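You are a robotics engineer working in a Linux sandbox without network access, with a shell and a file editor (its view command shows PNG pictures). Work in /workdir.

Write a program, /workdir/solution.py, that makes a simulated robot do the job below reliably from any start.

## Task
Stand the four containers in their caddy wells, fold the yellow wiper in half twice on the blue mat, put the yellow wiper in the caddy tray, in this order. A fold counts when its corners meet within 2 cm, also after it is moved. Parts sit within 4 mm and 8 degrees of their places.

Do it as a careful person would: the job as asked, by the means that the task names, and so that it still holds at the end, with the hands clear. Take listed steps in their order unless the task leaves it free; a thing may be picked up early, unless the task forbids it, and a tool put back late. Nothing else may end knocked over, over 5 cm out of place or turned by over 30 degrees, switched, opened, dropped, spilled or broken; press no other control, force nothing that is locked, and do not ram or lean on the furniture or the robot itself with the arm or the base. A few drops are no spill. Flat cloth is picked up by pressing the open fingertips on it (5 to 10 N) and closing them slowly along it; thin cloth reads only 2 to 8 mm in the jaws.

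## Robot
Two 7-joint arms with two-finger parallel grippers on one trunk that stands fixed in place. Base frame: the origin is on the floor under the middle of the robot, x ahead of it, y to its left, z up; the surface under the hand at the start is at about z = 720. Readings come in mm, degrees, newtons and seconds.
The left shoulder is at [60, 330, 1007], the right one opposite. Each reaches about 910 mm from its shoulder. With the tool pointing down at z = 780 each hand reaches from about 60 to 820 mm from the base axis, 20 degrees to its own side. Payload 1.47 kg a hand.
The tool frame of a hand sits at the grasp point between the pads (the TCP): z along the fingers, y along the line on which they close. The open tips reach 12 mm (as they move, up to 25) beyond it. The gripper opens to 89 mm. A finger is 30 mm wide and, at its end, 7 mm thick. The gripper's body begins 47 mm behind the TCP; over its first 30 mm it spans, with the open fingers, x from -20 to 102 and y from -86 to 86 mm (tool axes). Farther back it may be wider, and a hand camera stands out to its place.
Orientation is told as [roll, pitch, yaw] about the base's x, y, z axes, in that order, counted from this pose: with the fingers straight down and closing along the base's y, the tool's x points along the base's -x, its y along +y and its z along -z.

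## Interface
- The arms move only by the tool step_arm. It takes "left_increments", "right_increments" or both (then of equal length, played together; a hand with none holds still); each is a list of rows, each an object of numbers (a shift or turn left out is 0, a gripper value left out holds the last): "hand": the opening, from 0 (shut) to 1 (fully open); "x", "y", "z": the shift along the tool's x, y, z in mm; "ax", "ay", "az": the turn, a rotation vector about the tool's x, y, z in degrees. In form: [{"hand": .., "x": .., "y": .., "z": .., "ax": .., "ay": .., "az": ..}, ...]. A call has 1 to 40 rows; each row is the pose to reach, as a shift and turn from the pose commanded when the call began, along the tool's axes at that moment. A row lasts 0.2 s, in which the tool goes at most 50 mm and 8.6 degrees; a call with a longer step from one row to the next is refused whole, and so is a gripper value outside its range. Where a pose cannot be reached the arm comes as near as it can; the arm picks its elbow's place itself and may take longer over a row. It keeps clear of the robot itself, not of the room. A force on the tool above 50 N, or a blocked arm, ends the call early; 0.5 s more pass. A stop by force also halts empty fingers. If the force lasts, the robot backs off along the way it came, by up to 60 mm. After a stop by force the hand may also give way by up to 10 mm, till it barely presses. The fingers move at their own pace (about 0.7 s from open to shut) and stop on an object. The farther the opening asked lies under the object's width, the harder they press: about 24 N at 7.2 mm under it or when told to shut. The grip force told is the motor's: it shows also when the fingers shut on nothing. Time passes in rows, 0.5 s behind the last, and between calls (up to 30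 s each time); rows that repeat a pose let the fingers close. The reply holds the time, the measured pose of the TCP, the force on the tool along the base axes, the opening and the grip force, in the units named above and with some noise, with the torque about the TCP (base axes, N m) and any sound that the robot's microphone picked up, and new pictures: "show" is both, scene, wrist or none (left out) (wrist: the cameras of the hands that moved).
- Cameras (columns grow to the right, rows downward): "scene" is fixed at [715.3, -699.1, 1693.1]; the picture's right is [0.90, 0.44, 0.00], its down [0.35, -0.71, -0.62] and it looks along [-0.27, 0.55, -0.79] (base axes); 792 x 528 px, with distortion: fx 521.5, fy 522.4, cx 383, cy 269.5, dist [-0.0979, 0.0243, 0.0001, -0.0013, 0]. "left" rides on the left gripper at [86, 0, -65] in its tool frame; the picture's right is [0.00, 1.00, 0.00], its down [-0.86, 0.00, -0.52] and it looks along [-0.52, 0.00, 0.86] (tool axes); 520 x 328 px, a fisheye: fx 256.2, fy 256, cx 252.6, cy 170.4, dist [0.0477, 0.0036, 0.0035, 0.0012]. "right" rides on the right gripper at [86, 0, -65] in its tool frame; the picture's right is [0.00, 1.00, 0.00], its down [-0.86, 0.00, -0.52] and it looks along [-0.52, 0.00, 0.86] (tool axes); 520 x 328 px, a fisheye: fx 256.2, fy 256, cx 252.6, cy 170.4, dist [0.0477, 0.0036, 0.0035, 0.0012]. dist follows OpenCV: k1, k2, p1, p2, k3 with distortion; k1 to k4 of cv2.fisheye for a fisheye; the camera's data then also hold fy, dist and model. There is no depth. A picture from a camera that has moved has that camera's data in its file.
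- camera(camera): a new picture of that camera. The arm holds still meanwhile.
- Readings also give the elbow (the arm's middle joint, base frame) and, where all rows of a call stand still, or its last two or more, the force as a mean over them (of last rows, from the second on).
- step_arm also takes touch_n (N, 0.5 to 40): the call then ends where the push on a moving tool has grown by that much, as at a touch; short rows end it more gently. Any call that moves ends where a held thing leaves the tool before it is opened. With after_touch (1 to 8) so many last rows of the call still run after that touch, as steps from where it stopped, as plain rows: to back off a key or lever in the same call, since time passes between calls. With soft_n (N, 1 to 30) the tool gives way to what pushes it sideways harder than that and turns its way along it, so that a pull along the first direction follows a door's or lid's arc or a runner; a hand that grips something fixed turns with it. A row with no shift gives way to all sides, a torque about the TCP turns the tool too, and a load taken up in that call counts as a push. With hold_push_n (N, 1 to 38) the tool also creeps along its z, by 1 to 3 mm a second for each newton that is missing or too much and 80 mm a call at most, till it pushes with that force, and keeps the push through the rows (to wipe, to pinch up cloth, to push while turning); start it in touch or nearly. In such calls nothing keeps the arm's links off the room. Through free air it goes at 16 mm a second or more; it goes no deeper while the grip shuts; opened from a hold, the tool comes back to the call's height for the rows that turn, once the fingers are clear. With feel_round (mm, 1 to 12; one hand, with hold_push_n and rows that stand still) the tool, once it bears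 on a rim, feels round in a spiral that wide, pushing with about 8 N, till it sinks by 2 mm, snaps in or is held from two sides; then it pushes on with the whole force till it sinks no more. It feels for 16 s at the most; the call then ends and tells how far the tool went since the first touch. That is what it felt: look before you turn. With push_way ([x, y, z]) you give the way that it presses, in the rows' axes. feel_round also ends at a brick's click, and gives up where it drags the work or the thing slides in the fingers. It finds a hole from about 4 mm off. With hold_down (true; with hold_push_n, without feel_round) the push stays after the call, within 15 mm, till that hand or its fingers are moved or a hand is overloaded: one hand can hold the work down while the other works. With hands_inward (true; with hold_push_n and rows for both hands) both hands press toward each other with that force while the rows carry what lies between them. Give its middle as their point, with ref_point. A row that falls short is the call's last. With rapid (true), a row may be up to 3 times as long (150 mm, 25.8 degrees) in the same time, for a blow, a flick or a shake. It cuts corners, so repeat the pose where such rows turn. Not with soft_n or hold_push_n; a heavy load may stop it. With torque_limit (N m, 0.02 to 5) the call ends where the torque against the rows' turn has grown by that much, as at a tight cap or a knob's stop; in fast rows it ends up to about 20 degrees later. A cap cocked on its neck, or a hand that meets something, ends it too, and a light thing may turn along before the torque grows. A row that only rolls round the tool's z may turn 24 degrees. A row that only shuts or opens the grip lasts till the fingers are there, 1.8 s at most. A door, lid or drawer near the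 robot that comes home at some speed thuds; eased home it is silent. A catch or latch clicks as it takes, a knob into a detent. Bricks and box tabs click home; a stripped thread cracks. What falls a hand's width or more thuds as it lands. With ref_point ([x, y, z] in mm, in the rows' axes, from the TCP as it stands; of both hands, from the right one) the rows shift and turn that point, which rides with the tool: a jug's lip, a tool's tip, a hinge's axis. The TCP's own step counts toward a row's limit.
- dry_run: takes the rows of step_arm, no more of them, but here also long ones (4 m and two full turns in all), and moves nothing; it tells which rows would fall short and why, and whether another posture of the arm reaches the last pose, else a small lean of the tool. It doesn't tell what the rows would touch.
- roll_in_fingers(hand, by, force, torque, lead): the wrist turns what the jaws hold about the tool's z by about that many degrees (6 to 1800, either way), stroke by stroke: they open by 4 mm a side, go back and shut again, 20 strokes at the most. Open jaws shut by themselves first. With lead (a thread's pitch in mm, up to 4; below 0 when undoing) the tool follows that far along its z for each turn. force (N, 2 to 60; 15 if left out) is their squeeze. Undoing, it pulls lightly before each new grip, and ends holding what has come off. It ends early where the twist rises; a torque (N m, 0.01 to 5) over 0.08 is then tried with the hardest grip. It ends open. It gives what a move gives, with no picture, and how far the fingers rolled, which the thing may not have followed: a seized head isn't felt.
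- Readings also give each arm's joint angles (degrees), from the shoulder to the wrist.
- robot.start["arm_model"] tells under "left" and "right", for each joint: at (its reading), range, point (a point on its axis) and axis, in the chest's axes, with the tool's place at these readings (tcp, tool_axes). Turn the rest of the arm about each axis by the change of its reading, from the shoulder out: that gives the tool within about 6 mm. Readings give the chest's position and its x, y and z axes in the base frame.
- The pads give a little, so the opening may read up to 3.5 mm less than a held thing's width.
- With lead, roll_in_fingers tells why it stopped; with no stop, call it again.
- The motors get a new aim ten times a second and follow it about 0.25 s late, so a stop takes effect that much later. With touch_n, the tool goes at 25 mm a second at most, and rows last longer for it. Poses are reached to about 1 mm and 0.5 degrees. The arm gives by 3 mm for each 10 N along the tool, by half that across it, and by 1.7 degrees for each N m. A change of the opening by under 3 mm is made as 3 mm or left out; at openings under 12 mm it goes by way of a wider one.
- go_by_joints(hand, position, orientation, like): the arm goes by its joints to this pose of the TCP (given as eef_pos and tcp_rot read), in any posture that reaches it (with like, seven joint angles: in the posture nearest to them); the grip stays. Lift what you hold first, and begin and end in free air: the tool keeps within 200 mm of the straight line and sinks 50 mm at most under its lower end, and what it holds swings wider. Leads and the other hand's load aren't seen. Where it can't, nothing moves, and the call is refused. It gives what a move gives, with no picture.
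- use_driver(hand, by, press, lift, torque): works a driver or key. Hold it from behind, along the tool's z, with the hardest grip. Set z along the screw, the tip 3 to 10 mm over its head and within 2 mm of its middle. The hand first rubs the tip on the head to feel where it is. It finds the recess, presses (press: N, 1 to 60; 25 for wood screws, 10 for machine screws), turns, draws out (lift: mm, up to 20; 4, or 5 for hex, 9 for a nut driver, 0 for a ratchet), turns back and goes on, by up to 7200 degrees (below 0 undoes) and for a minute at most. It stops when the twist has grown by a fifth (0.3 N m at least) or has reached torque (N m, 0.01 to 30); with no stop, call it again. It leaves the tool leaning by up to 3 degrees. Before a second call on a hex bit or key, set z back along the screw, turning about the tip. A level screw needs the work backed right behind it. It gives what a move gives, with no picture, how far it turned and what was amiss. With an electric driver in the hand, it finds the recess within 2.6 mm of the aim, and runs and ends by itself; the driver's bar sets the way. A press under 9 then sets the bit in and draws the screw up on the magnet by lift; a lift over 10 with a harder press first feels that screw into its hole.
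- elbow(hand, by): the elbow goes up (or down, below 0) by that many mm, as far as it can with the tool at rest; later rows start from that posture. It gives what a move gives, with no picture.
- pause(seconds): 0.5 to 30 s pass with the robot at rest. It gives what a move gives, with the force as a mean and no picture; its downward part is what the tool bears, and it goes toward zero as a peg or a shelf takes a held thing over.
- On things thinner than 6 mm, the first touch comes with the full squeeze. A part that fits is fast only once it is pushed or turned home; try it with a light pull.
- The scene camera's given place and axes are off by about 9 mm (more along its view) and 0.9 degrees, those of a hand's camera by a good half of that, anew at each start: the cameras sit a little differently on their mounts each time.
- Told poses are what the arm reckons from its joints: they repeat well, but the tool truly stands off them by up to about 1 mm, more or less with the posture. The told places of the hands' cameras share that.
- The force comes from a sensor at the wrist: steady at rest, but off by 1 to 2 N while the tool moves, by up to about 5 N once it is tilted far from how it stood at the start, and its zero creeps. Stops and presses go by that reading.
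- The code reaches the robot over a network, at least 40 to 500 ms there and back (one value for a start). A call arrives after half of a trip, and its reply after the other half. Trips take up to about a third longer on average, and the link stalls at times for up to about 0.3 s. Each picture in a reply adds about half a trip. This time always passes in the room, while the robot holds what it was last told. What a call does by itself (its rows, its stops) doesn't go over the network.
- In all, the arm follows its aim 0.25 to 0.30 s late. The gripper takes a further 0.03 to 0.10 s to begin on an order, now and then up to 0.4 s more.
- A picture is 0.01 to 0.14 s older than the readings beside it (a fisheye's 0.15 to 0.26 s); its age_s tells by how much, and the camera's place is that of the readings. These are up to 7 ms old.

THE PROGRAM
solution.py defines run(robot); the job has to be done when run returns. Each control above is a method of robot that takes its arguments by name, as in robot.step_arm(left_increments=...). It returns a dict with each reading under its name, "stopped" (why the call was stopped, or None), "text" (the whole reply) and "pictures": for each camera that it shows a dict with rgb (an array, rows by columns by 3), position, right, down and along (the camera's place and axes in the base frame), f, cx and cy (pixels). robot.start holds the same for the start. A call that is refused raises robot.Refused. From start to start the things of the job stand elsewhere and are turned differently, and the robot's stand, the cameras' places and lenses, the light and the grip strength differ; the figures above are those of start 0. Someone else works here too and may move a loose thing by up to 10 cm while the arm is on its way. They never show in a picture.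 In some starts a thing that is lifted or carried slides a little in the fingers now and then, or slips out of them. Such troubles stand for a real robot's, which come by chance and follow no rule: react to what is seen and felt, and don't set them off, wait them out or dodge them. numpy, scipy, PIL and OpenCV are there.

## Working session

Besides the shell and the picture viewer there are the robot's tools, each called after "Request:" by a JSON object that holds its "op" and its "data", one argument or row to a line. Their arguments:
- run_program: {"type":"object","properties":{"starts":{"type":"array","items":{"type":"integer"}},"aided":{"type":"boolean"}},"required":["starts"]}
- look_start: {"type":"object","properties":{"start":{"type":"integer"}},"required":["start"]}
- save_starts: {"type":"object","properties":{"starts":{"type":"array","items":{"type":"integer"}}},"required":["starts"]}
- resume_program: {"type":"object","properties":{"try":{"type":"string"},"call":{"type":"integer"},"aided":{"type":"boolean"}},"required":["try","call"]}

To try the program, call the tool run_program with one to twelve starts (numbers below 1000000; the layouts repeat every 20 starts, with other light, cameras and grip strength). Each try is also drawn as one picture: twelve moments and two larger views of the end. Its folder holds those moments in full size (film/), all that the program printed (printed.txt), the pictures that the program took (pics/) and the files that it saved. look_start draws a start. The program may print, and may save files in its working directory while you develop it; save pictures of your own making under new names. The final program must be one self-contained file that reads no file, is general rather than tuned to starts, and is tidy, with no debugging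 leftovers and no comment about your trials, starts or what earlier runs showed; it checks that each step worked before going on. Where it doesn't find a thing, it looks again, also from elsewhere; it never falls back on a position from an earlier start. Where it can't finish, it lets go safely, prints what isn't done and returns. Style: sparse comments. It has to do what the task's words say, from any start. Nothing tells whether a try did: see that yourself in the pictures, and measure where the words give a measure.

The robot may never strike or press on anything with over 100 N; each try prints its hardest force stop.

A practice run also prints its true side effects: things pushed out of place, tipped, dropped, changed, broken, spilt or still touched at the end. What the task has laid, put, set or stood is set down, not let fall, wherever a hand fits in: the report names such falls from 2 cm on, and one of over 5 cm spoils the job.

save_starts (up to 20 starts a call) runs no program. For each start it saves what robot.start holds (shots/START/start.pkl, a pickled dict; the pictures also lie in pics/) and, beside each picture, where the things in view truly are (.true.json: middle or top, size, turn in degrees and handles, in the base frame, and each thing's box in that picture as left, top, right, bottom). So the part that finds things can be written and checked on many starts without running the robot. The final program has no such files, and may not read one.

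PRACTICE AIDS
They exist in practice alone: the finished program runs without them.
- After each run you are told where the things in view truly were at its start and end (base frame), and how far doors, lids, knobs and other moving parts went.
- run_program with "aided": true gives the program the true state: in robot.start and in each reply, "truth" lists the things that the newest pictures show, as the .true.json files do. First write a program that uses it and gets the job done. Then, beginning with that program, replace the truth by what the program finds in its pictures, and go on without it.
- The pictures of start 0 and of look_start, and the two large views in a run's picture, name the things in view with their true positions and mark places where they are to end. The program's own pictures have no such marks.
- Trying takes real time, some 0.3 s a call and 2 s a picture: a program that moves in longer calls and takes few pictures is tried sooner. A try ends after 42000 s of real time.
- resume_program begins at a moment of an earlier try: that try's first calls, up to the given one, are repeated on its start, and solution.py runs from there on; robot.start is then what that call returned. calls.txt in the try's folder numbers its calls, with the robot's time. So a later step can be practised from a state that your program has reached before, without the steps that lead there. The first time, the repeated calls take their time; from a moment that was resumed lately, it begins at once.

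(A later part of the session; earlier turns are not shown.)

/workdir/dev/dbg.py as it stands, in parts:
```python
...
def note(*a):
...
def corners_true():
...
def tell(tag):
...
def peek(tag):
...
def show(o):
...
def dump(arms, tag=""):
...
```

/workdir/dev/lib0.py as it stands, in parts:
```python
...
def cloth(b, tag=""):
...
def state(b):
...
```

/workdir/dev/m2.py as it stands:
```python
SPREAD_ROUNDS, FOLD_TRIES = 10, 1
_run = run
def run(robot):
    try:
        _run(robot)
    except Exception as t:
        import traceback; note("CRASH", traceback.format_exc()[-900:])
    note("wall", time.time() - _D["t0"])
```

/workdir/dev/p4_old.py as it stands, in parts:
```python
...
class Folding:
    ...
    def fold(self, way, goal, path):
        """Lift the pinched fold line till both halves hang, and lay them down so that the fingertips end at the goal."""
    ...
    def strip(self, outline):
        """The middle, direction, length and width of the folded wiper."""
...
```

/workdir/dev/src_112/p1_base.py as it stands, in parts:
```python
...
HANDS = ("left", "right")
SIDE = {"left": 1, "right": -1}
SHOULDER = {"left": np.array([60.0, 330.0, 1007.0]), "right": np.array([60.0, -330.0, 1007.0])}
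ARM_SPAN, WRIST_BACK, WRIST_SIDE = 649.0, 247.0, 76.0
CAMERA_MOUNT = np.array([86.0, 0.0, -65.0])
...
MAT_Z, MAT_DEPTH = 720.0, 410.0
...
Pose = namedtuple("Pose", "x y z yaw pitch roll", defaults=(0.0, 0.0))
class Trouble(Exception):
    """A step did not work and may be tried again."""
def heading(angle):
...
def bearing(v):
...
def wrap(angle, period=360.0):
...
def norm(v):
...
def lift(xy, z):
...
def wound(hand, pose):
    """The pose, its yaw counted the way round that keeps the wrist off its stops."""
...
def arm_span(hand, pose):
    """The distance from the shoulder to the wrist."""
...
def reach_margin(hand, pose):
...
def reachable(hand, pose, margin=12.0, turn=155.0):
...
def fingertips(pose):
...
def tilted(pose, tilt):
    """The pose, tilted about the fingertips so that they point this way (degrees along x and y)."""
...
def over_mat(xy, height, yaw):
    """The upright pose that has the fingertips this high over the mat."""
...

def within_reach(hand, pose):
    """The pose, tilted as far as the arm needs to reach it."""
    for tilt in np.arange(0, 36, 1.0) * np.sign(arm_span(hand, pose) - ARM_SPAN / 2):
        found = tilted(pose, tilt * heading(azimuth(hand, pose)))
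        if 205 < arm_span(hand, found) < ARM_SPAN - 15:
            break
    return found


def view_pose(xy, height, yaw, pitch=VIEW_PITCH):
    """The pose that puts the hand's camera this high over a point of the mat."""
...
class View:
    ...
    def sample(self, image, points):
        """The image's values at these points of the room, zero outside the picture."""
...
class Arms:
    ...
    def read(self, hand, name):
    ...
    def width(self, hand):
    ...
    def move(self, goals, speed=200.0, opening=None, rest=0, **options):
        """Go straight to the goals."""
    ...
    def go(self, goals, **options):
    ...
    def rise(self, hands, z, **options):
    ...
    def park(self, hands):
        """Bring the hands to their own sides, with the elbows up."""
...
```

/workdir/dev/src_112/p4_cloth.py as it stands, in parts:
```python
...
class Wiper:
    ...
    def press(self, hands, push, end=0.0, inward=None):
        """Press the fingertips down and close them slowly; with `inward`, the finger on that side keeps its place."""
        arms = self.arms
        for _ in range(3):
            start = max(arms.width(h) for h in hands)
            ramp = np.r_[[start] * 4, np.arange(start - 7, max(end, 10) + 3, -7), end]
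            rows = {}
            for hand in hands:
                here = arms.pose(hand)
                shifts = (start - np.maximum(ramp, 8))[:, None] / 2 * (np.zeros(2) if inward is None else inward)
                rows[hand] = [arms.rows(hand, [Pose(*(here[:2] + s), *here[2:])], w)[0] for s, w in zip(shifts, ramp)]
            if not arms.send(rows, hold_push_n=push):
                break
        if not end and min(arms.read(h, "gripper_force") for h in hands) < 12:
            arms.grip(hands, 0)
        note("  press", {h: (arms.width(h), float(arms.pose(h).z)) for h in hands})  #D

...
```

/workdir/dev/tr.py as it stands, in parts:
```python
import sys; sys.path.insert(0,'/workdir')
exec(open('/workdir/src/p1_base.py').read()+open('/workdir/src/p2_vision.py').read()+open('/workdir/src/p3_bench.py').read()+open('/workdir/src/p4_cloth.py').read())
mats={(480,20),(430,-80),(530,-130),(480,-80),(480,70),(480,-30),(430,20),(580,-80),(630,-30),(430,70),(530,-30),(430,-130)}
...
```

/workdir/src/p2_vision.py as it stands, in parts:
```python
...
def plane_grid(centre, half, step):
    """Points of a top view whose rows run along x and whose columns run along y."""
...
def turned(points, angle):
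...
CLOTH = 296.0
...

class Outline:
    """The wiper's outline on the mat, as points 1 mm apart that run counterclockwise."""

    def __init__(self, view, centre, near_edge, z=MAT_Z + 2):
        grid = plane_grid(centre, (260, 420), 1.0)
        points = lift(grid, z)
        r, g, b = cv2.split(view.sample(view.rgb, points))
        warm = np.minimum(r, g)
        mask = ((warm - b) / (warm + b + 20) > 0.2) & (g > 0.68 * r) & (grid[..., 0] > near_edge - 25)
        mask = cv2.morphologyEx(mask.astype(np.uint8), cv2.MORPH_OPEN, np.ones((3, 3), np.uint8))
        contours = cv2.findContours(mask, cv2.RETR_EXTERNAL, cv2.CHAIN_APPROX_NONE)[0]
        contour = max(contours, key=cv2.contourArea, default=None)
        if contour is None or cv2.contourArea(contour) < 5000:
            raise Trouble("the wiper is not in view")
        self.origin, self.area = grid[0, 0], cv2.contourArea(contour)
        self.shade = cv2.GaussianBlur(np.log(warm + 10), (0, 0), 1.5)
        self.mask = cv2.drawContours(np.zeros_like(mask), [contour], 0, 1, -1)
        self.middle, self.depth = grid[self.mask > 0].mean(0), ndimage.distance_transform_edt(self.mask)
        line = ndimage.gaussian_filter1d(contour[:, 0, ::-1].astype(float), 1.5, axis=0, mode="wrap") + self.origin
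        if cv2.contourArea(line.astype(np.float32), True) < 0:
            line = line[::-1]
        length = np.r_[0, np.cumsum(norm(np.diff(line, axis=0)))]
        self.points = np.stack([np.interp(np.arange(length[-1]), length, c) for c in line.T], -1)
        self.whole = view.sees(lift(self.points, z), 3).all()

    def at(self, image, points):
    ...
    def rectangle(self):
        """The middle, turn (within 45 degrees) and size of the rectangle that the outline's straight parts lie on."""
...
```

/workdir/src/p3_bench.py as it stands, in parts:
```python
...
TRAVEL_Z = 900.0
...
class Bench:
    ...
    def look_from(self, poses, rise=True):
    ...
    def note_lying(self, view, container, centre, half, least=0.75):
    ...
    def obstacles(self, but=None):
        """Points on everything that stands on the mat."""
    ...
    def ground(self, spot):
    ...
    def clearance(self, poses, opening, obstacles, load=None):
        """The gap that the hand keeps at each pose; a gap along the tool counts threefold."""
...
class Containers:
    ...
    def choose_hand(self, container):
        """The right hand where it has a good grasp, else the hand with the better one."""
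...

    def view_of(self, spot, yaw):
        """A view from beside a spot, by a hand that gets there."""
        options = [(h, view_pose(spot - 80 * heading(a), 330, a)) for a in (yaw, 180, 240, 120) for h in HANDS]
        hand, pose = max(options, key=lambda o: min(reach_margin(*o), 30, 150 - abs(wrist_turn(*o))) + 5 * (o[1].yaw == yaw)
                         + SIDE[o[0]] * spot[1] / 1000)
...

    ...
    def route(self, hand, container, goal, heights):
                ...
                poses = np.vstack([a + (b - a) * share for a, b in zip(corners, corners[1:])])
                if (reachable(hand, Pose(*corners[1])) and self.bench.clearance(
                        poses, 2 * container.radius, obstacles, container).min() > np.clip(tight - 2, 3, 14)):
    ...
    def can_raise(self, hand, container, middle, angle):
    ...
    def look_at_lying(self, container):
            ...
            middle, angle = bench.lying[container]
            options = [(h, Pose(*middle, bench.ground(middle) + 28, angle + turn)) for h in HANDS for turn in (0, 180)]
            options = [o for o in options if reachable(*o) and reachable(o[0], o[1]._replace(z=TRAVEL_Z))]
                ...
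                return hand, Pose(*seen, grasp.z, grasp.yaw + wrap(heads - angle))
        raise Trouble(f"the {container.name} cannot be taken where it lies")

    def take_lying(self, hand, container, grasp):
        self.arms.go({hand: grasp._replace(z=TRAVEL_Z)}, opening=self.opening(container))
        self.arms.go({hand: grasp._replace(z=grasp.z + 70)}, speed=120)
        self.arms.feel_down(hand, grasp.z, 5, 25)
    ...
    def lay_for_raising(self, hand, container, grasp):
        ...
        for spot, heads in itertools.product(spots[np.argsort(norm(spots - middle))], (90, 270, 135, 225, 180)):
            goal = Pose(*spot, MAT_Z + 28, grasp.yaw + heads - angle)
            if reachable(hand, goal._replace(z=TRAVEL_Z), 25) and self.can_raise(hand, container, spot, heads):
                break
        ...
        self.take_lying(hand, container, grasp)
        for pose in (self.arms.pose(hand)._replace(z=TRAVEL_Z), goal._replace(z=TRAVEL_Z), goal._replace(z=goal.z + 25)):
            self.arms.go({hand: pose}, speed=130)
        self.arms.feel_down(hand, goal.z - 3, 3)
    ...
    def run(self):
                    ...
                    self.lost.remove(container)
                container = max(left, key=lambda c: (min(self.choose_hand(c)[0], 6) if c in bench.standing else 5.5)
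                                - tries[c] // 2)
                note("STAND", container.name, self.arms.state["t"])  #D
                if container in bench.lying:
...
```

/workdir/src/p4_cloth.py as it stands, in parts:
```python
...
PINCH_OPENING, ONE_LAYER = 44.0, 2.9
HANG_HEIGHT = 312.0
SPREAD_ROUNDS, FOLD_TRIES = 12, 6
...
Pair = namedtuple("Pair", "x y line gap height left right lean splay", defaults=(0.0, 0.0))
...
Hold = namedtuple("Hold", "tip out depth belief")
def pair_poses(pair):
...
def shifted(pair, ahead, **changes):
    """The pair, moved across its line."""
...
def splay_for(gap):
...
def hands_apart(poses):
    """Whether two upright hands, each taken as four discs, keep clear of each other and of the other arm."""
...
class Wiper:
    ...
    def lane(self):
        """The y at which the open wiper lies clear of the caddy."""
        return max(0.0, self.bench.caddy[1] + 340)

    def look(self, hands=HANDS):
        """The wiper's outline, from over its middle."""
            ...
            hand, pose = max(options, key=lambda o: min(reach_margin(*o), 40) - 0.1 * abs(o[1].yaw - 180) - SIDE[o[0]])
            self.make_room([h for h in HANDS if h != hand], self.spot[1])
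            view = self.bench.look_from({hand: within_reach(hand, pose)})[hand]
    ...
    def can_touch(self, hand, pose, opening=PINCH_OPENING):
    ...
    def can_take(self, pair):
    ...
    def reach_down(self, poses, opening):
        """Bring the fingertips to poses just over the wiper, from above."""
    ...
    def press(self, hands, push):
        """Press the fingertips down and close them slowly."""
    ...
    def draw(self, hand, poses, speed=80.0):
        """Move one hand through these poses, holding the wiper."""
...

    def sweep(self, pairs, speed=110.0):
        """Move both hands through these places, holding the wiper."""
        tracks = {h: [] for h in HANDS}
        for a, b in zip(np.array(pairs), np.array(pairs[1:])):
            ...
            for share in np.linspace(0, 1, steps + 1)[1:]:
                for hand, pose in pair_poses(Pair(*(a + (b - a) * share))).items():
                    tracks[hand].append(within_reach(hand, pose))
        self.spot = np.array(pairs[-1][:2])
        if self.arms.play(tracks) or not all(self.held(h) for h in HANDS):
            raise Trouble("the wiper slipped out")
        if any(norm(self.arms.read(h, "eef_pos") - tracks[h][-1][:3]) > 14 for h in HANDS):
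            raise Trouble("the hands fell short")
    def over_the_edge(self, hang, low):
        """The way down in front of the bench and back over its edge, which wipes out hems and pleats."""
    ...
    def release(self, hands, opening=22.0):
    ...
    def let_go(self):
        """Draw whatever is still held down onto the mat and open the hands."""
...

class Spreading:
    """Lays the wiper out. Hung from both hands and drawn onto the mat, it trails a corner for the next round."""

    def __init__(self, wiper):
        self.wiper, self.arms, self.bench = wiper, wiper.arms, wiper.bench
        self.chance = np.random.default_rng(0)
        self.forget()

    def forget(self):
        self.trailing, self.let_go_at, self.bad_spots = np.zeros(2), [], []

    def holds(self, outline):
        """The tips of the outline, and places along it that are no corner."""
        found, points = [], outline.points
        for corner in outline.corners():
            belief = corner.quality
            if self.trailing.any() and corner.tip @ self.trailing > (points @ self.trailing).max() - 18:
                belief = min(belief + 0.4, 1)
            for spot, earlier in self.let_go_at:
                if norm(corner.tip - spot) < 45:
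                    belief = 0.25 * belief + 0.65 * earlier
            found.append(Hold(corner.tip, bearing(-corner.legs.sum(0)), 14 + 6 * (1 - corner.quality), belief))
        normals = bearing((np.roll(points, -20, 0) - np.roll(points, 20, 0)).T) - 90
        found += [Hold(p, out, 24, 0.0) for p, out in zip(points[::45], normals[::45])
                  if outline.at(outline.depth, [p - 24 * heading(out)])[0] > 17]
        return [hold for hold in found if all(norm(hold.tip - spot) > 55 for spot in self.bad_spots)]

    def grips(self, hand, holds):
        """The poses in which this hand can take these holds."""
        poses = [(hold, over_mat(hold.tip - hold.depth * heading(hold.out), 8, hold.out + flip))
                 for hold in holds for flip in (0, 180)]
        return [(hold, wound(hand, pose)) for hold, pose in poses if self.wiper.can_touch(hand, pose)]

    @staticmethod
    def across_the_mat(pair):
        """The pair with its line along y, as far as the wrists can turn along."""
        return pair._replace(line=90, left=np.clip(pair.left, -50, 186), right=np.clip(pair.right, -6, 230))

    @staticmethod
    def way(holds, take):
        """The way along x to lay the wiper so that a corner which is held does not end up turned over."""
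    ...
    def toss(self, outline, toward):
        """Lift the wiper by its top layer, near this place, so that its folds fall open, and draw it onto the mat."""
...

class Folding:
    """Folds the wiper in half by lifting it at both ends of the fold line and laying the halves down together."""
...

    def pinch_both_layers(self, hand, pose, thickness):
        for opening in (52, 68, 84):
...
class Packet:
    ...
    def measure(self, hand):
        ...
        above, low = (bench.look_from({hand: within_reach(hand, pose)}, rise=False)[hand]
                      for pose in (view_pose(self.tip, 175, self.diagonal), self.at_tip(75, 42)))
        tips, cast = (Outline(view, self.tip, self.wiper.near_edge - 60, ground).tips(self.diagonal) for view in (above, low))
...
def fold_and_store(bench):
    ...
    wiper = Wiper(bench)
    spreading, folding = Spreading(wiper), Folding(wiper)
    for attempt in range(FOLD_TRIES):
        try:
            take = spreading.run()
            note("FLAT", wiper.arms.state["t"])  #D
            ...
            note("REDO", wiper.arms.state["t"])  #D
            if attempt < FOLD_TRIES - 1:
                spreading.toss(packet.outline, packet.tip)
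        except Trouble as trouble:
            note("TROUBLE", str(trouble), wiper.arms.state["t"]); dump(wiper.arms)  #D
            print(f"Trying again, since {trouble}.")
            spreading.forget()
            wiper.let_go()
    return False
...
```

View /workdir/dev/m.png

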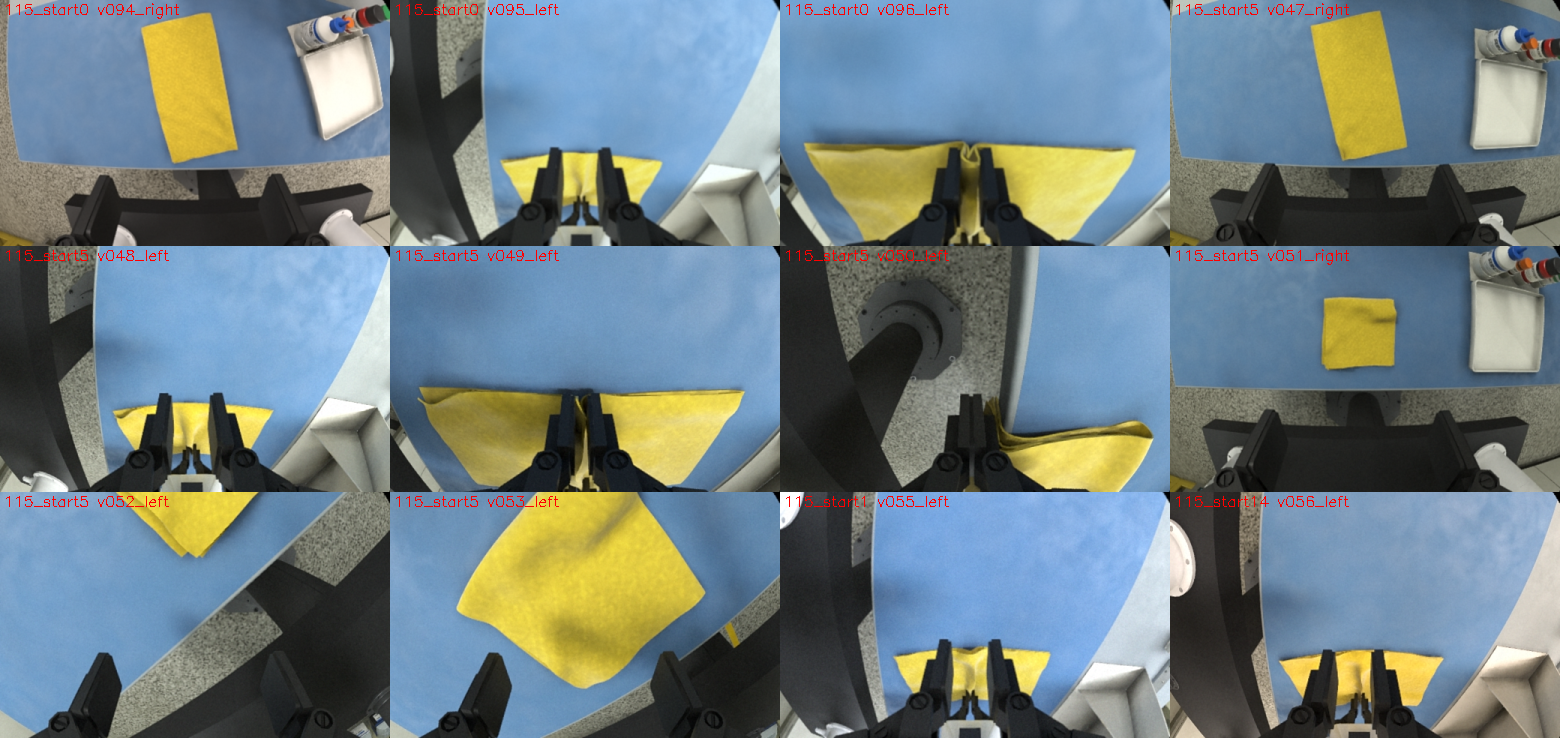

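```bash
cd /workdir; for d in runs/112_start*; do echo == $d; sed -n '/FLAT/,$p' $d/log.txt | grep -vE "closeups|DUMP|^     " | cut -c1-170 | head -16; done; sed -n 417,475p dev/src_112/p4_cloth.py
```

```text
== runs/112_start1
FLAT 293.00
  press {'left': (2.6, 746.5), 'right': (2.6, 746.2)}
  T fold hang [[429,130,740],[459,129,751],[505,-155,744],[475,-157,738]] d [32,288,31,291,295,287] 0.09
  T wiped [[568,249,731],[568,228,734],[281,165,732],[281,190,731]] d [21,294,25,293,299,290] 0.09
  T v35 second [[584,180,727],[578,176,721],[289,114,722],[296,121,727]] d [9,296,11,294,302,287] 0.51
  rect [451.6  79.3] 11.21 [297. 143.]
  press {'right': (3.8, 746.9)}
  T tent [[567,159,725],[563,158,721],[314,107,722],[320,114,728]] d [6,254,11,251,258,247] 0.40
  T clamped 4.8 [[551,166,726],[550,164,721],[325,117,722],[336,125,727]] d [5,230,14,219,231,218] 0.38
  T fold hang [[449,157,771],[433,150,767],[422,159,767],[402,150,784]] d [18,14,28,49,27,35] 0.10
  T v37 __init__ [[371,75,721],[360,64,727],[353,60,725],[369,68,731]] d [17,8,19,12,24,11] 0.26
  rect [423.9 -11.8] -7.33 [151. 147.]
  PACKET size [151. 147.] fan 12.92 heads -7.33 true ([[4, 2, 3, -1], [-12, 3, 11, -6]], 24)
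  press {'left': (14.7, 744.7)}
  T v41 square_up [[371,69,724],[365,62,730],[361,62,728],[371,67,736]] d [11,4,14,12,13,10] 0.26
  rect [426.4 -13.4] -8.20 [147.5 147. ]
== runs/112_start12
FLAT 477.80
  press {'left': (3.1, 746.6), 'right': (4.7, 746.2)}
  T fold hang [[566,-130,743],[595,-135,742],[635,154,739],[625,155,738]] d [29,292,10,291,292,292] 0.09
  T wiped [[372,247,738],[378,214,733],[660,293,732],[659,294,733]] d [34,293,2,291,292,292] 0.10
  T v56 second [[390,169,728],[399,115,721],[681,194,721],[675,226,721]] d [55,293,33,291,292,297] 0.50
  rect [546.5 131.5] 12.32 [294.  144.5]
  press {'right': (3.7, 746.6)}
  T tent [[399,150,727],[421,97,721],[682,166,721],[682,197,721]] d [58,270,31,287,284,280] 0.40
  T clamped 2.5 [[408,158,726],[424,102,721],[673,170,721],[667,203,721]] d [58,258,34,263,265,263] 0.38
  T tent [[405,153,728],[425,100,721],[677,170,721],[677,198,721]] d [57,262,28,276,273,270] 0.37
  T clamped 3.7 [[419,163,728],[429,107,721],[671,173,721],[669,201,721]] d [57,251,28,253,252,258] 0.36
  T fold hang [[519,190,760],[529,133,721],[587,134,721],[565,215,769]] d [70,58,97,53,96,102] 0.13
  T v59 __init__ [[455,58,728],[410,22,721],[410,-15,735],[476,71,721]] d [58,40,109,26,86,82] 0.27
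  rect [503.3 -14.4] -0.30 [165. 146.]
  PACKET size [165. 146.] fan 52.49 heads -0.30 true ([[-2, 4, -22, -8], [-22, 35, 61, -46]], 109)
REDO 614.20
== runs/112_start13
== runs/112_start2
== runs/112_start3
== runs/112_start7
FLAT 427.10
  press {'left': (5.3, 746.3), 'right': (2.3, 746.3)}
  T fold hang [[473,-151,740],[466,140,741],[477,138,741],[474,-156,742]] d [291,11,294,5,289,296] 0.07
  T wiped [[279,200,732],[564,269,734],[563,265,730],[275,197,731]] d [293,6,296,5,291,298] 0.09
  T v55 second [[292,138,722],[578,197,728],[575,198,722],[287,134,721]] d [292,7,295,6,289,298] 0.51
  rect [447.7  99.1] 12.44 [296.  145.5]
  press {'right': (4.0, 746.5)}
  T tent [[307,120,722],[578,167,728],[575,171,723],[303,116,721]] d [275,7,278,6,273,280] 0.42
  T clamped 4.0 [[325,134,722],[567,171,728],[566,173,722],[323,130,721]] d [245,6,247,5,244,248] 0.39
  T fold hang [[392,175,778],[457,152,746],[430,155,743],[398,168,775]] d [76,27,47,10,55,68] 0.10
  T v57 __init__ [[362,70,722],[347,48,721],[343,45,728],[366,68,721]] d [27,9,33,5,32,28] 0.27
  rect [416.1 -15.8] -0.54 [149.  159.5]
  PACKET size [149.  159.5] fan 20.34 heads -0.54 true ([[2, -3, -3, -2], [-17, 9, 14, -19]], 33)
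  press {'left': (16.8, 745.2)}
  T v61 square_up [[367,71,723],[354,58,721],[352,53,734],[370,70,721]] d [18,14,28,4,26,20] 0.27
  rect [418.  -14.5] -6.61 [146.5 156.5]
== runs/112_start8
FLAT 469.30
  press {'left': (2.4, 746.7), 'right': (2.4, 745.4)}
  T fold hang [[461,-107,739],[487,-102,751],[492,190,743],[481,185,739]] d [29,292,13,293,299,287] 0.10
  T wiped [[275,213,733],[284,178,734],[571,255,730],[566,256,731]] d [36,297,5,294,299,293] 0.11
  T v52 second [[295,123,721],[303,89,721],[598,129,721],[583,189,721]] d [35,298,62,295,303,297] 0.50
  rect [452.7  84.9] 11.32 [295.5 144. ]
  press {'right': (3.6, 745.0)}
  T tent [[310,89,721],[323,66,721],[587,95,721],[584,156,721]] d [26,266,61,282,277,276] 0.38
  T clamped 5.6 [[320,101,721],[330,71,721],[581,99,721],[569,159,721]] d [32,253,61,256,261,255] 0.36
  T fold hang [[422,132,753],[433,94,730],[488,85,721],[449,125,750]] d [46,56,63,28,87,40] 0.12
  T v54 __init__ [[346,85,721],[318,57,721],[309,32,721],[356,107,722]] d [40,27,89,24,65,63] 0.28
  rect [409.   21.4] 6.71 [169.  153.5]
  PACKET size [169.  153.5] fan 52.90 heads 6.71 true ([[0, 4, -4, 5], [-17, 22, 47, -41]], 89)
REDO 576.20
RESULT False 581.80
wall 1527.57
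== runs/112_start9
FLAT 401.60
  press {'left': (2.3, 746.8), 'right': (5.6, 746.5)}
  T fold hang [[552,208,742],[530,211,742],[478,-76,744],[507,-80,748]] d [22,292,30,292,293,292] 0.10
  T wiped [[568,267,730],[564,279,735],[277,222,736],[280,198,729]] d [14,293,25,296,295,295] 0.10
  T v48 second [[583,197,723],[581,196,733],[297,131,737],[293,136,721]] d [10,291,17,296,294,294] 0.50
  rect [450.7  98.7] 11.80 [294.  144.5]
  press {'right': (5.9, 746.9)}
  T tent [[563,181,723],[562,179,732],[323,129,736],[318,132,721]] d [9,244,16,250,246,249] 0.39
  T clamped 5.9 [[537,189,723],[537,187,732],[342,143,737],[336,147,721]] d [9,200,18,205,201,205] 0.35
  T fold hang [[447,186,772],[460,184,780],[414,183,790],[435,176,772]] d [15,47,29,16,38,27] 0.10
  T v50 __init__ [[361,115,722],[371,119,721],[372,116,739],[364,116,724]] d [11,18,17,4,20,8] 0.26
  rect [425.3  35.7] -9.26 [150.5 146.5]
  PACKET size [150.5 146.5] fan 7.28 heads -9.26 true ([[3, 0, -3, 2], [4, -6, -5, 1]], 20)
  press {'left': (13.7, 745.5)}
  T v54 square_up [[366,116,722],[371,117,721],[383,105,753],[367,117,729]] d [5,36,31,7,37,9] 0.26
  rect [426.8  37.4] -10.44 [148.5 149. ]
    def clamp_ridge(self, take):
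        """Lift the folded side till both layers rise in one ridge, and close the left hand on its open end."""
        wiper, arms = self.wiper, self.arms
        left, right = pair_poses(take).values()
        across = heading(take.line)
        for height, pitch in ((25, 4), (50, 9), (56, 13), (60, 18)):
            sunk = take.gap + 25 - np.sqrt((take.gap + 25) ** 2 - height ** 2)
            wiper.draw("right", [tilted(over_mat(right[:2] + sunk * across, height, right.yaw), pitch * across)], 60)
            if height < 50:
                continue
            arms.go({"left": left._replace(z=800)}, opening=34)
            arms.go({"left": left}, speed=50)
            self.bench.look("left"); tell("tent")  #D
            arms.send({"left": [{"hand": width / JAW_SPAN} for width in (28, 22, 16, 0)]})
            arms.grip(["left"], 0)
            peek("clamped %.1f" % arms.width("left"))  #D
            if 3.2 < arms.width("left") < 7.5:
                return
            arms.grip(["left"], 34)
            arms.rise(["left"], 790)
        raise Trouble("the fingers did not get both layers")

    def second(self):
        """Leaves a packet with the new fold on its far side."""
        wiper, arms = self.wiper, self.arms
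        middle, turn, size = wiper.look().rectangle()
        take = Pair(*(middle - 1.5 * heading(turn + 90)), turn + 90, size[1] - 37, 5, 180, 0)
        if np.any(np.abs(size - [CLOTH + 1, CLOTH / 2]) > 10) or not wiper.can_take(take):
            raise Trouble("the first fold is uneven")
        left, right = pair_poses(take).values()
        arms.go({"left": over_mat(left[:2] + 135 * heading(take.line), 156, left.yaw),
                 "right": within_reach("right", right._replace(z=TRAVEL_Z))}, speed=240)
        wiper.pinch({"right": right._replace(z=right.z + 3)}, 52)
        if arms.width("right") < ONE_LAYER:
            wiper.release(["right"], 52)
            wiper.pinch({"right": right._replace(z=right.z + 3)}, 52)
        self.clamp_ridge(take)
        take = take._replace(splay=4.5)
        arms.go(pair_poses(take._replace(height=55)), speed=60)
        hang = take._replace(height=158)
        wiper.sweep([take._replace(height=55), hang], 80)
        peek("fold hang")  #D
        wiped = wiper.over_the_edge(hang._replace(y=wiper.lane - 20), 55)
        goal = wiped[-1]._replace(x=max(wiper.near_edge + 190, 470), height=14, lean=-30)
        wiper.sweep([hang, *wiped, goal], 80)
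        wiper.release(HANDS)
        wiper.spot = np.array(shifted(goal, -62)[:2])


class Packet:
    """The twice folded wiper. Its last fold faces `heads`; its four corners lie at the far end of the diagonal."""

    def __init__(self, wiper):
        self.wiper, self.arms, self.bench = wiper, wiper.arms, wiper.bench
        self.heads = 0.0
        self.look()

    def look(self):
        self.outline = outline = self.wiper.look()
```

```bash
cd /workdir; mkdir -p dev/src_115 && cp src/*.py dev/src_115/; cat > dev/edit116.py <<'E'
import re
p='/workdir/src/p4_cloth.py'; s=open(p).read()
a=s.index('class Spreading:'); b=s.index('class Folding:')
s=s[:a]+'''class Spreading:
    """Lays the wiper out hand over hand.

    Hung from one corner and any other place and then drawn onto the mat, it trails a neighbouring corner.
    The hand at the first corner keeps its hold while the other one takes that second corner.
    """

    def __init__(self, wiper):
        self.wiper, self.arms, self.bench = wiper, wiper.arms, wiper.bench
        self.chance = np.random.default_rng(0)
        self.holding = {}
        self.misses = 0

    @staticmethod
    def holds(outline):
        """The tips of the outline, and places along it that are no corner."""
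        points = outline.points
        found = [Hold(c.tip, bearing(-c.legs.sum(0)), 18, c.quality + 0.4 * (c.tip[0] < points[:, 0].min() + 25))
                 for c in outline.corners()]
        normals = bearing((np.roll(points, -20, 0) - np.roll(points, 20, 0)).T) - 90
        return found + [Hold(p, out, 24, 0.0) for p, out in zip(points[::30], normals[::30])
                        if outline.at(outline.depth, [p - 24 * heading(out)])[0] > 17]

    def grips(self, hand, hold):
        """The poses in which this hand can take a hold, with its camera over the cloth."""
        spot = hold.tip - (hold.depth + 6 * self.misses) * heading(hold.out)
        poses = (wound(hand, over_mat(spot, 8, hold.out + turn)) for turn in (0, 20, -20, 40, -40))
        return (pose for pose in poses if self.wiper.can_touch(hand, pose))

    def first_grip(self, outline, near):
        """A grip on a side of the wiper, some way from this point."""
        holds = sorted(self.holds(outline), key=lambda hold: (hold.belief > 0, abs(norm(hold.tip - near) - 80)))
        return next(((hand, 0.0, pose) for hold in holds for hand in HANDS[::1 if hold.tip[1] > 0 else -1]
                     for pose in self.grips(hand, hold)), None)

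    def next_grip(self, outline, anchor):
        """The free hand's grip on what is most likely the corner next to the one that is held."""
        hand, held = OTHER[anchor], self.arms.pose(anchor)

        def worth(hold):
            distance = norm(hold.tip - held[:2])
            return hold.belief - max(distance - 340, 0) / 80 - max(250 - distance, 0) / 300 + 0.04 * self.chance.normal()

        for hold in sorted(self.holds(outline), key=worth, reverse=True):
            for pose in self.grips(hand, hold):
                span = np.subtract(pose[:2], held[:2])
                if norm(span) > 145 and SIDE[hand] * span[1] > 0 and hands_apart({hand: pose, anchor: held}):
                    note("  HOLD", hand, hold.tip, hold.out, float(hold.belief), "span", norm(span), "true", nearest_true(hold.tip))  #D
                    return hand, hold.belief, pose
        return None

    def take(self, grip):
        """Tells whether the fingers have gathered cloth."""
        if grip is None or self.misses > 3:
            raise Trouble("the wiper cannot be taken where it lies")
        hand, belief, pose = grip
        if not self.holding:
            self.arms.park([OTHER[hand]])
        self.wiper.reach_down({hand: pose}, PINCH_OPENING)
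        self.wiper.press([hand], 7)
        if not self.wiper.held(hand):
            self.misses += 1
            self.wiper.release([hand], PINCH_OPENING)
            return False
        self.misses = 0
        self.holding = {hand: belief, **{h: 0.5 * earlier for h, earlier in self.holding.items()}}
        return True

    def stretch(self, pair):
        """Draw the hands apart till the cloth between them is taut."""
        def pull():
            return (self.arms.read("right", "force") - self.arms.read("left", "force"))[:2] @ heading(pair.line) / 2
        slack = pull()
        while pull() - slack < 0.9 and pair.gap < 385:
            wider = pair._replace(gap=pair.gap + (6 if 245 < pair.gap < 285 else 10))
            self.wiper.sweep([pair, wider], 60)
            pair = wider
        note("  stretch", pair.gap, pull(), slack)  #D
        return pair._replace(gap=pair.gap - 7)

    def hang(self):
        """Lift the wiper so that it hangs free, and taut where both hands hold it."""
        wiper = self.wiper
        hang = Pair(wiper.near_edge / 2 + 280, wiper.lane + 80, 90, 260, HANG_HEIGHT, 0, 180)
        newest = next(iter(self.holding))
        if len(self.holding) == 1:
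            wiper.draw(newest, [self.arms.pose(newest)._replace(z=MAT_Z + 400), pair_poses(hang)[newest]], 150)
            return hang
        take = wiper.pair()
        gap, inward = take.gap - 15, getattr(hang, newest)
        high = take._replace(x=np.clip(take.x, 400, 560), height=190, gap=gap, splay=splay_for(gap))
        hang = hang._replace(gap=gap, splay=high.splay, **{newest: np.clip(getattr(take, newest), inward - 40, inward + 40)})
        wiper.sweep([take, take._replace(height=50, splay=high.splay), high, hang], 130)
        return self.stretch(hang)

    def lay(self, hang, anchor):
        """Draw the hanging wiper over the bench's edge onto the mat."""
        wiper = self.wiper
        right = wiper.lane + (55 if anchor == "right" else max(140 - hang.gap, -85))
        start = hang._replace(y=right + hang.gap / 2, splay=splay_for(hang.gap))
        end = start._replace(x=min(wiper.near_edge + 325, 725), height=20)
        wiper.sweep([hang, *wiper.over_the_edge(start, 120), end], hands=self.holding)
        wiper.spot = np.array(shifted(end, -135)[:2])
        return end

    def put_down(self, hand, end):
        """Let go of a hold, brushing it outward so that it comes to lie flat."""
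        self.arms.grip([hand], 11 + self.arms.width(hand))
        clear = pair_poses(shifted(end, 24, gap=end.gap + 48, height=12))[hand]
        self.arms.move({hand: within_reach(hand, clear)}, speed=40)
        self.wiper.release([hand], 34)
        del self.holding[hand]

    def draw_aside(self, anchor):
        """Swing the trailing end toward the free hand, and leave the cloth slack."""
        side, tip = SIDE[anchor], fingertips(self.arms.pose(anchor))[:2]
        self.wiper.draw(anchor, [over_mat(tip + shift, 20, 180 - 125 * side) for shift in ((-15, 170 * side), (-27, 153 * side))])

    def look_beside(self, anchor):
        wiper, hand = self.wiper, OTHER[anchor]
        spot = np.array([wiper.near_edge + 150, self.arms.pose(anchor).y - 240 * SIDE[anchor]])
        view = self.bench.look_from({hand: within_reach(hand, view_pose(spot, 400, 180))})[hand]
        outline = Outline(view, spot, wiper.near_edge)
        show(outline)  #D
        return outline

    def midline(self, outline):
        """The pair at both ends of the middle line, if the wiper lies flat from a whole near edge to well beyond it."""
        tips = sorted((c.tip for c in outline.corners() if c.quality > 0.4), key=lambda tip: tip[0])[:2]
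        if len(tips) < 2 or abs(norm(tips[0] - tips[1]) - CLOTH) > 9:
            return None
        tips.sort(key=lambda tip: -tip[1])
        ends = []
        for tip, way in zip(tips, (-1, 1)):
            side = np.roll(outline.points, -norm(outline.points - tip).argmin(), 0)[::way]
            ends.append([side[np.argmax(norm(side - tip) > length)] for length in (CLOTH / 2 - 1, 205)])
        (left, _), (right, _) = ends
        take = Pair(*(left + right) / 2, bearing(left - right), norm(left - right) - 28, 8, 180, 180)
        note("  midline?", norm(tips[0] - tips[1]), norm(np.subtract(*ends)), np.array(take))  #D
        flat = np.all(np.abs(norm(np.subtract(*ends)) - CLOTH + 8) < (12, 20))
        return take if flat and self.wiper.can_take(take) else None

    def round(self, near):
        """Take a new hold and lay the wiper out again, unless it is ready to be folded."""
        if self.holding:
            anchor, = self.holding
            grip = self.next_grip(self.look_beside(anchor), anchor)
        else:
            outline = self.wiper.look()
            if take := self.midline(outline):
                return take
            grip = self.first_grip(outline, self.chance.choice(outline.points) if near is None else near)
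        if self.take(grip):
            hang, anchor = self.hang(), max(self.holding, key=self.holding.get)
            peek("hang")  #D
            end = self.lay(hang, anchor)
            if len(self.holding) == 2:
                self.put_down(OTHER[anchor], end)
                if 225 < end.gap < 300 and self.midline(self.look_beside(anchor)):
                    self.put_down(anchor, end)
            if self.holding:
                self.draw_aside(anchor)
        return None

    def run(self, near):
        """Spread the wiper, beginning near a point if one is given; gives the pair that takes it for the first fold."""
        self.holding, self.misses = {}, 0
        for count in range(SPREAD_ROUNDS):
            note("ROUND", count, "t", self.arms.state["t"], self.holding)  #D
            try:
                if take := self.round(None if count else near):
                    return take
            except Trouble as trouble:
                note("TROUBLE", str(trouble), self.arms.state["t"]); dump(self.arms)  #D
                print(f"Taking the wiper anew, since {trouble}.")
                self.holding, self.misses = {}, 0
                self.wiper.let_go()
        raise Trouble("the wiper does not lie flat")


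'''+s[b:]

a=s.index('    def pinch_both_layers('); b=s.index('class Packet:')
s=s[:a]+'''    def raise_ridge(self, pose, across):
        """Pinch the folded side, and lift it so that both layers rise in one ridge across the strip."""
        arms = self.arms
        for opening in (52, 60, 76, None):
            if opening is None:
                raise Trouble("the fingers did not get both layers")
            arms.go({"right": pose._replace(z=800)}, opening=opening)
            arms.go({"right": pose}, speed=90)
            self.wiper.press(["right"], 7)
            if arms.width("right") > ONE_LAYER:
                break
            arms.grip(["right"], 22)
        self.wiper.draw("right", [tilted(over_mat(pose[:2], height, pose.yaw), 10 * across) for height in (40, 14)], 50)

    def off_middle(self, turn):
        """How far the middle between the strip's open corners lies beyond the left fingers."""
        tip = fingertips(self.arms.pose("left"))[:2]
        grid = plane_grid([0, 0], (185, 70), 1.0)
        points = grid[is_cloth(self.wiper.bench.look("left"), lift(tip + turned(grid, turn), MAT_Z + 2)) > 0]
        if len(points) < 3000:
            raise Trouble("the wiper is not where it was laid")
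        corners = points[(points @ heading(np.array([50, 130]))).argmax(0)]
        tell("off_middle %s true %s" % (corners[:, 0], along_true(tip, turn)))  #D
        return corners[:, 0].mean()

    def pinch_ridge(self, pose, turn):
        """Close the left hand on the open end of the ridge, so that both halves are equally long."""
        arms = self.arms
        for opening, limit in ((44, 3), (32, 4.5), (32, 6)):
            arms.go({"left": pose._replace(z=800)}, opening=opening, rest=2)
            pose = Pose(*(pose[:2] + np.clip(self.off_middle(turn), -15, 15) * heading(turn)), *pose[2:])
            arms.go({"left": pose._replace(z=790)})
            arms.go({"left": pose}, speed=60)
            self.wiper.press(["left"], 5)
            if abs(self.off_middle(turn)) < limit and 3.2 < arms.width("left") < 5 + limit:
                return
            arms.grip(["left"], 32)
        raise Trouble("the fingers did not get both layers in the middle")

    def second(self):
        """Leaves a packet with the new fold on its far side."""
        wiper, arms = self.wiper, self.arms
        middle, turn, size = wiper.look().rectangle()
        take = Pair(*(middle - 1.5 * heading(turn + 90)), turn + 90, size[1] - 37, 8, 180, 0)
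        if np.any(np.abs(size - [CLOTH + 1, CLOTH / 2]) > 10) or not wiper.can_take(take):
            raise Trouble("the first fold is uneven")
        left, right = pair_poses(take).values()
        arms.go({"left": within_reach("left", over_mat(left[:2] + 135 * heading(take.line), 156, left.yaw)),
                 "right": within_reach("right", right._replace(z=TRAVEL_Z))}, speed=240)
        self.raise_ridge(right, heading(take.line))
        self.pinch_ridge(left, turn)
        take = wiper.pair()._replace(height=55, splay=5)
        arms.go(pair_poses(take), speed=60)
        hang = take._replace(height=158, left=180, right=0)
        wiper.sweep([take, hang], 80)
        peek("fold hang")  #D
        high, low, _ = wiper.over_the_edge(hang._replace(y=wiper.lane + 50), 55)
        wiper.sweep([hang, high, low, shifted(low, 70), shifted(low, 130, height=14, lean=-30)], 80)
        self.uncurl()

    def uncurl(self):
        """Bend the overhanging corners down with the left hand while the right one draws them onto the mat."""
        wiper, arms = self.wiper, self.arms
        y = fingertips(arms.pose("left"))[1] + 10

        def at_edge(ahead, height, lean):
            return tilted(over_mat((wiper.near_edge + ahead + height * np.radians(lean), y), height, 270), (-lean, -3))

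        peek("overhang")  #D
        lean = next((a for a in range(25) if arm_span("left", at_edge(-20, -20, a)) > 180), 25)
        arms.grip(["left"], 22)
        arms.rise(["left"], 800, speed=100)
        for ahead, height, speed in ((8, 55, 120), (8, 12, 90), (-20, 12, 50), (-20, -20, 40)):
            arms.go({"left": at_edge(ahead, height, lean)}, speed=speed, opening=0)
        wiper.bench.look("left"); tell("bent %s lean %d" % (arms.read("left", "force"), lean))  #D
        left, right = (arms.pose(h) for h in HANDS)
        arms.go({"left": left._replace(y=left.y - 85), "right": within_reach("right", right._replace(x=right.x + 90, y=right.y - 85))},
                speed=50)
        wiper.spot = fingertips(arms.pose("right"))[:2] + (-55, 55)
        wiper.release(HANDS)


'''+s[b:]

s=s.replace('''        return max(0.0, self.bench.caddy[1] + 340)''','''        return max(0.0, self.bench.obstacles()[:, 1].max() + 224)''')
s=s.replace('''    def sweep(self, pairs, speed=110.0):
        """Move both hands through these places, holding the wiper."""
        tracks = {h: [] for h in HANDS}''','''    def sweep(self, pairs, speed=110.0, hands=HANDS):
        """Move the hands through these places, holding the wiper."""
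        tracks = {h: [] for h in hands}''')
s=s.replace('''                for hand, pose in pair_poses(Pair(*(a + (b - a) * share))).items():
                    tracks[hand].append(within_reach(hand, pose))''','''                for hand in hands:
                    tracks[hand].append(within_reach(hand, pair_poses(Pair(*(a + (b - a) * share)))[hand]))''')
s=s.replace('''not all(self.held(h) for h in HANDS):
            raise Trouble("the wiper slipped out")
        if any(norm(self.arms.read(h, "eef_pos") - tracks[h][-1][:3]) > 14 for h in HANDS):''','''not all(self.held(h) for h in hands):
            raise Trouble("the wiper slipped out")
        if any(norm(self.arms.read(h, "eef_pos") - tracks[h][-1][:3]) > 14 for h in hands):''')
s=s.replace('''    spreading, folding = Spreading(wiper), Folding(wiper)
''','''    spreading, folding, loose = Spreading(wiper), Folding(wiper), None
''')
s=s.replace("take = spreading.run()","take = spreading.run(loose)")
s=s.replace('''            if attempt < FOLD_TRIES - 1:
                spreading.toss(packet.outline, packet.tip)
''','''            loose = packet.tip
''')
s=s.replace("            spreading.forget()\n","            loose = None\n")
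s=s.replace("for attempt in range(FOLD_TRIES):","for _ in range(FOLD_TRIES):")
s=s.replace("view_pose(self.tip, 175, self.diagonal)","view_pose(self.tip - 15 * out, 175, self.diagonal)")
open(p,'w').write(s)

p='/workdir/src/p1_base.py'; s=open(p).read()
s=s.replace('''SIDE = {"left": 1, "right": -1}
''','''SIDE = {"left": 1, "right": -1}
OTHER = {"left": "right", "right": "left"}
''')
open(p,'w').write(s)

p='/workdir/src/p2_vision.py'; s=open(p).read()
s=s.replace('''class Outline:
    """The wiper's outline''','''def is_cloth(view, points):
    """A mask of the points of a grid at which the wiper's yellow shows."""
    r, g, b = cv2.split(view.sample(view.rgb, points))
    warm = np.minimum(r, g)
    mask = ((warm - b) / (warm + b + 20) > 0.2) & (g > 0.68 * r)
    return cv2.morphologyEx(mask.astype(np.uint8), cv2.MORPH_OPEN, np.ones((3, 3), np.uint8))


class Outline:
    """The wiper's outline''')
a=s.index('        points = lift(grid, z)\n        r, g, b'); b=s.index('        contours = cv2.findContours')
s=s[:a]+'        mask = is_cloth(view, lift(grid, z)) & (grid[..., 0] > near_edge - 25)\n'+s[b:]
s=s.replace("cv2.contourArea(contour) < 5000","cv2.contourArea(contour) < 3000")
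s=s.replace("self.origin, self.area = grid[0, 0], cv2.contourArea(contour)","self.origin = grid[0, 0]")
s=s.replace("self.shade = cv2.GaussianBlur(np.log(warm + 10), (0, 0), 1.5)","self.shade = cv2.GaussianBlur(np.log(view.sample(view.rgb[..., :2].min(-1), lift(grid, z)) + 10), (0, 0), 1.5)")
open(p,'w').write(s)

p='/workdir/src/p3_bench.py'; s=open(p).read()
s=s.replace('''                if (reachable(hand, Pose(*corners[1])) and self''','''                if (all(reachable(hand, Pose(*c), 4) for c in corners) and self''')
s=s.replace('''                container = max(left, key=lambda c: (min(self.choose_hand(c)[0], 6) if c in bench.standing else 5.5)
                                - tries[c] // 2)
''','''                container = max(left, key=self.urgency)
''')
s=s.replace('''    def view_of(self, spot, yaw):''','''    def urgency(self, container):
        """Those that can be grasped come first, and of them the ones that stand in the way of the others."""
        ease = 5.5
        if container in self.bench.standing:
            ease = min(self.choose_hand(container)[0], 6) - self.bench.standing[container][1] / 2000
        return ease - self.tries[container] // 2

    def view_of(self, spot, yaw):''')
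a=s.index('            options = [(h, Pose(*middle, bench.ground(middle) + 28'); b=s.index('        raise Trouble(f"the {container.name} cannot be taken where it lies")')
s=s[:a]+'''            options = [(h, within_reach(h, Pose(*middle, bench.ground(middle) + 28, angle + turn), 178))
                       for h in HANDS for turn in (0, 180)]
            options = [(h, p._replace(z=p.z + 0.4 * norm(p[4:]))) for h, p in options if reachable(h, p, 0) and norm(p[4:]) < 17]
            if not options:
                break
            gaps = bench.clearance([p for _, p in options], self.opening(container), bench.obstacles(container))
            ease = [0.02 * reach_margin(h, p) - abs(p.roll) - 0.3 * abs(p.pitch) for h, p in options]
            hand, grasp = options[np.argmax(np.minimum(gaps, 15) + ease)]
            self.arms.park([OTHER[hand]])
            view = bench.look_from({hand: within_reach(hand, grasp._replace(z=TRAVEL_Z))})[hand]
            if not bench.note_lying(view, container, middle, 120):
                break
            seen, heads = bench.lying[container]
            if norm(seen - middle) < 15 and abs(wrap(heads - angle)) < 15:
                return hand, Pose(*(grasp[:2] + seen - middle), grasp.z, grasp.yaw + wrap(heads - angle), *grasp[4:])
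'''+s[b:]
s=s.replace('''        self.arms.go({hand: grasp._replace(z=TRAVEL_Z)}, opening=self.opening(container))
        self.arms.go({hand: grasp._replace(z=grasp.z + 70)}, speed=120)''','''        self.arms.go({hand: within_reach(hand, grasp._replace(z=TRAVEL_Z))}, opening=self.opening(container))
        self.arms.go({hand: grasp._replace(z=grasp.z + 70)}, speed=120)''')
s=s.replace('''            goal = Pose(*spot, MAT_Z + 28, grasp.yaw + heads - angle)
            if reachable(hand, goal._replace(z=TRAVEL_Z), 25) and self.can_raise(hand, container, spot, heads):''','''            goal = Pose(*spot, grasp.z + MAT_Z - bench.ground(middle), grasp.yaw + heads - angle, *grasp[4:])
            if (reachable(hand, goal) and reachable(hand, goal._replace(z=TRAVEL_Z), 25)
                    and self.can_raise(hand, container, spot, heads)):''')
s=s.replace('''goal._replace(z=goal.z + 25)):
            self.arms.go({hand: pose}, speed=130)''','''goal._replace(z=goal.z + 25)):
            self.arms.go({hand: within_reach(hand, pose, 170)}, speed=130)''')
s=s.replace("[h for h in HANDS if h != hand]","[OTHER[hand]]")
open(p,'w').write(s)

p='/workdir/src/p4_cloth.py'; s=open(p).read()
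s=s.replace("[h for h in HANDS if h != hand]","[OTHER[hand]]")
open(p,'w').write(s)

p='/workdir/src/p1_base.py'; s=open(p).read()
s=s.replace("def within_reach(hand, pose):","def within_reach(hand, pose, least_span=205.0):").replace("if 205 < arm_span(hand, found)","if least_span < arm_span(hand, found)")
open(p,'w').write(s)

open('/workdir/dev/dbg.py','a').write('''def nearest_true(tip):
    C = corners_true()
    if C is None: return None
    d = norm(C[:, :2] - tip)
    return int(d.argmin()), np.sort(d)[:2].round().tolist()
def along_true(tip, turn):
    C = corners_true()
    return None if C is None else ((C[:, :2] - tip) @ heading(turn)).round().tolist()
''')
E
python3 dev/edit116.py && ./mk.sh dev/m2.py && python3 --version && python3 -m pyflakes solution.py 2>/dev/null | head; grep -n "\.area" src/*.py
```

```text
Python 3.13.15
```

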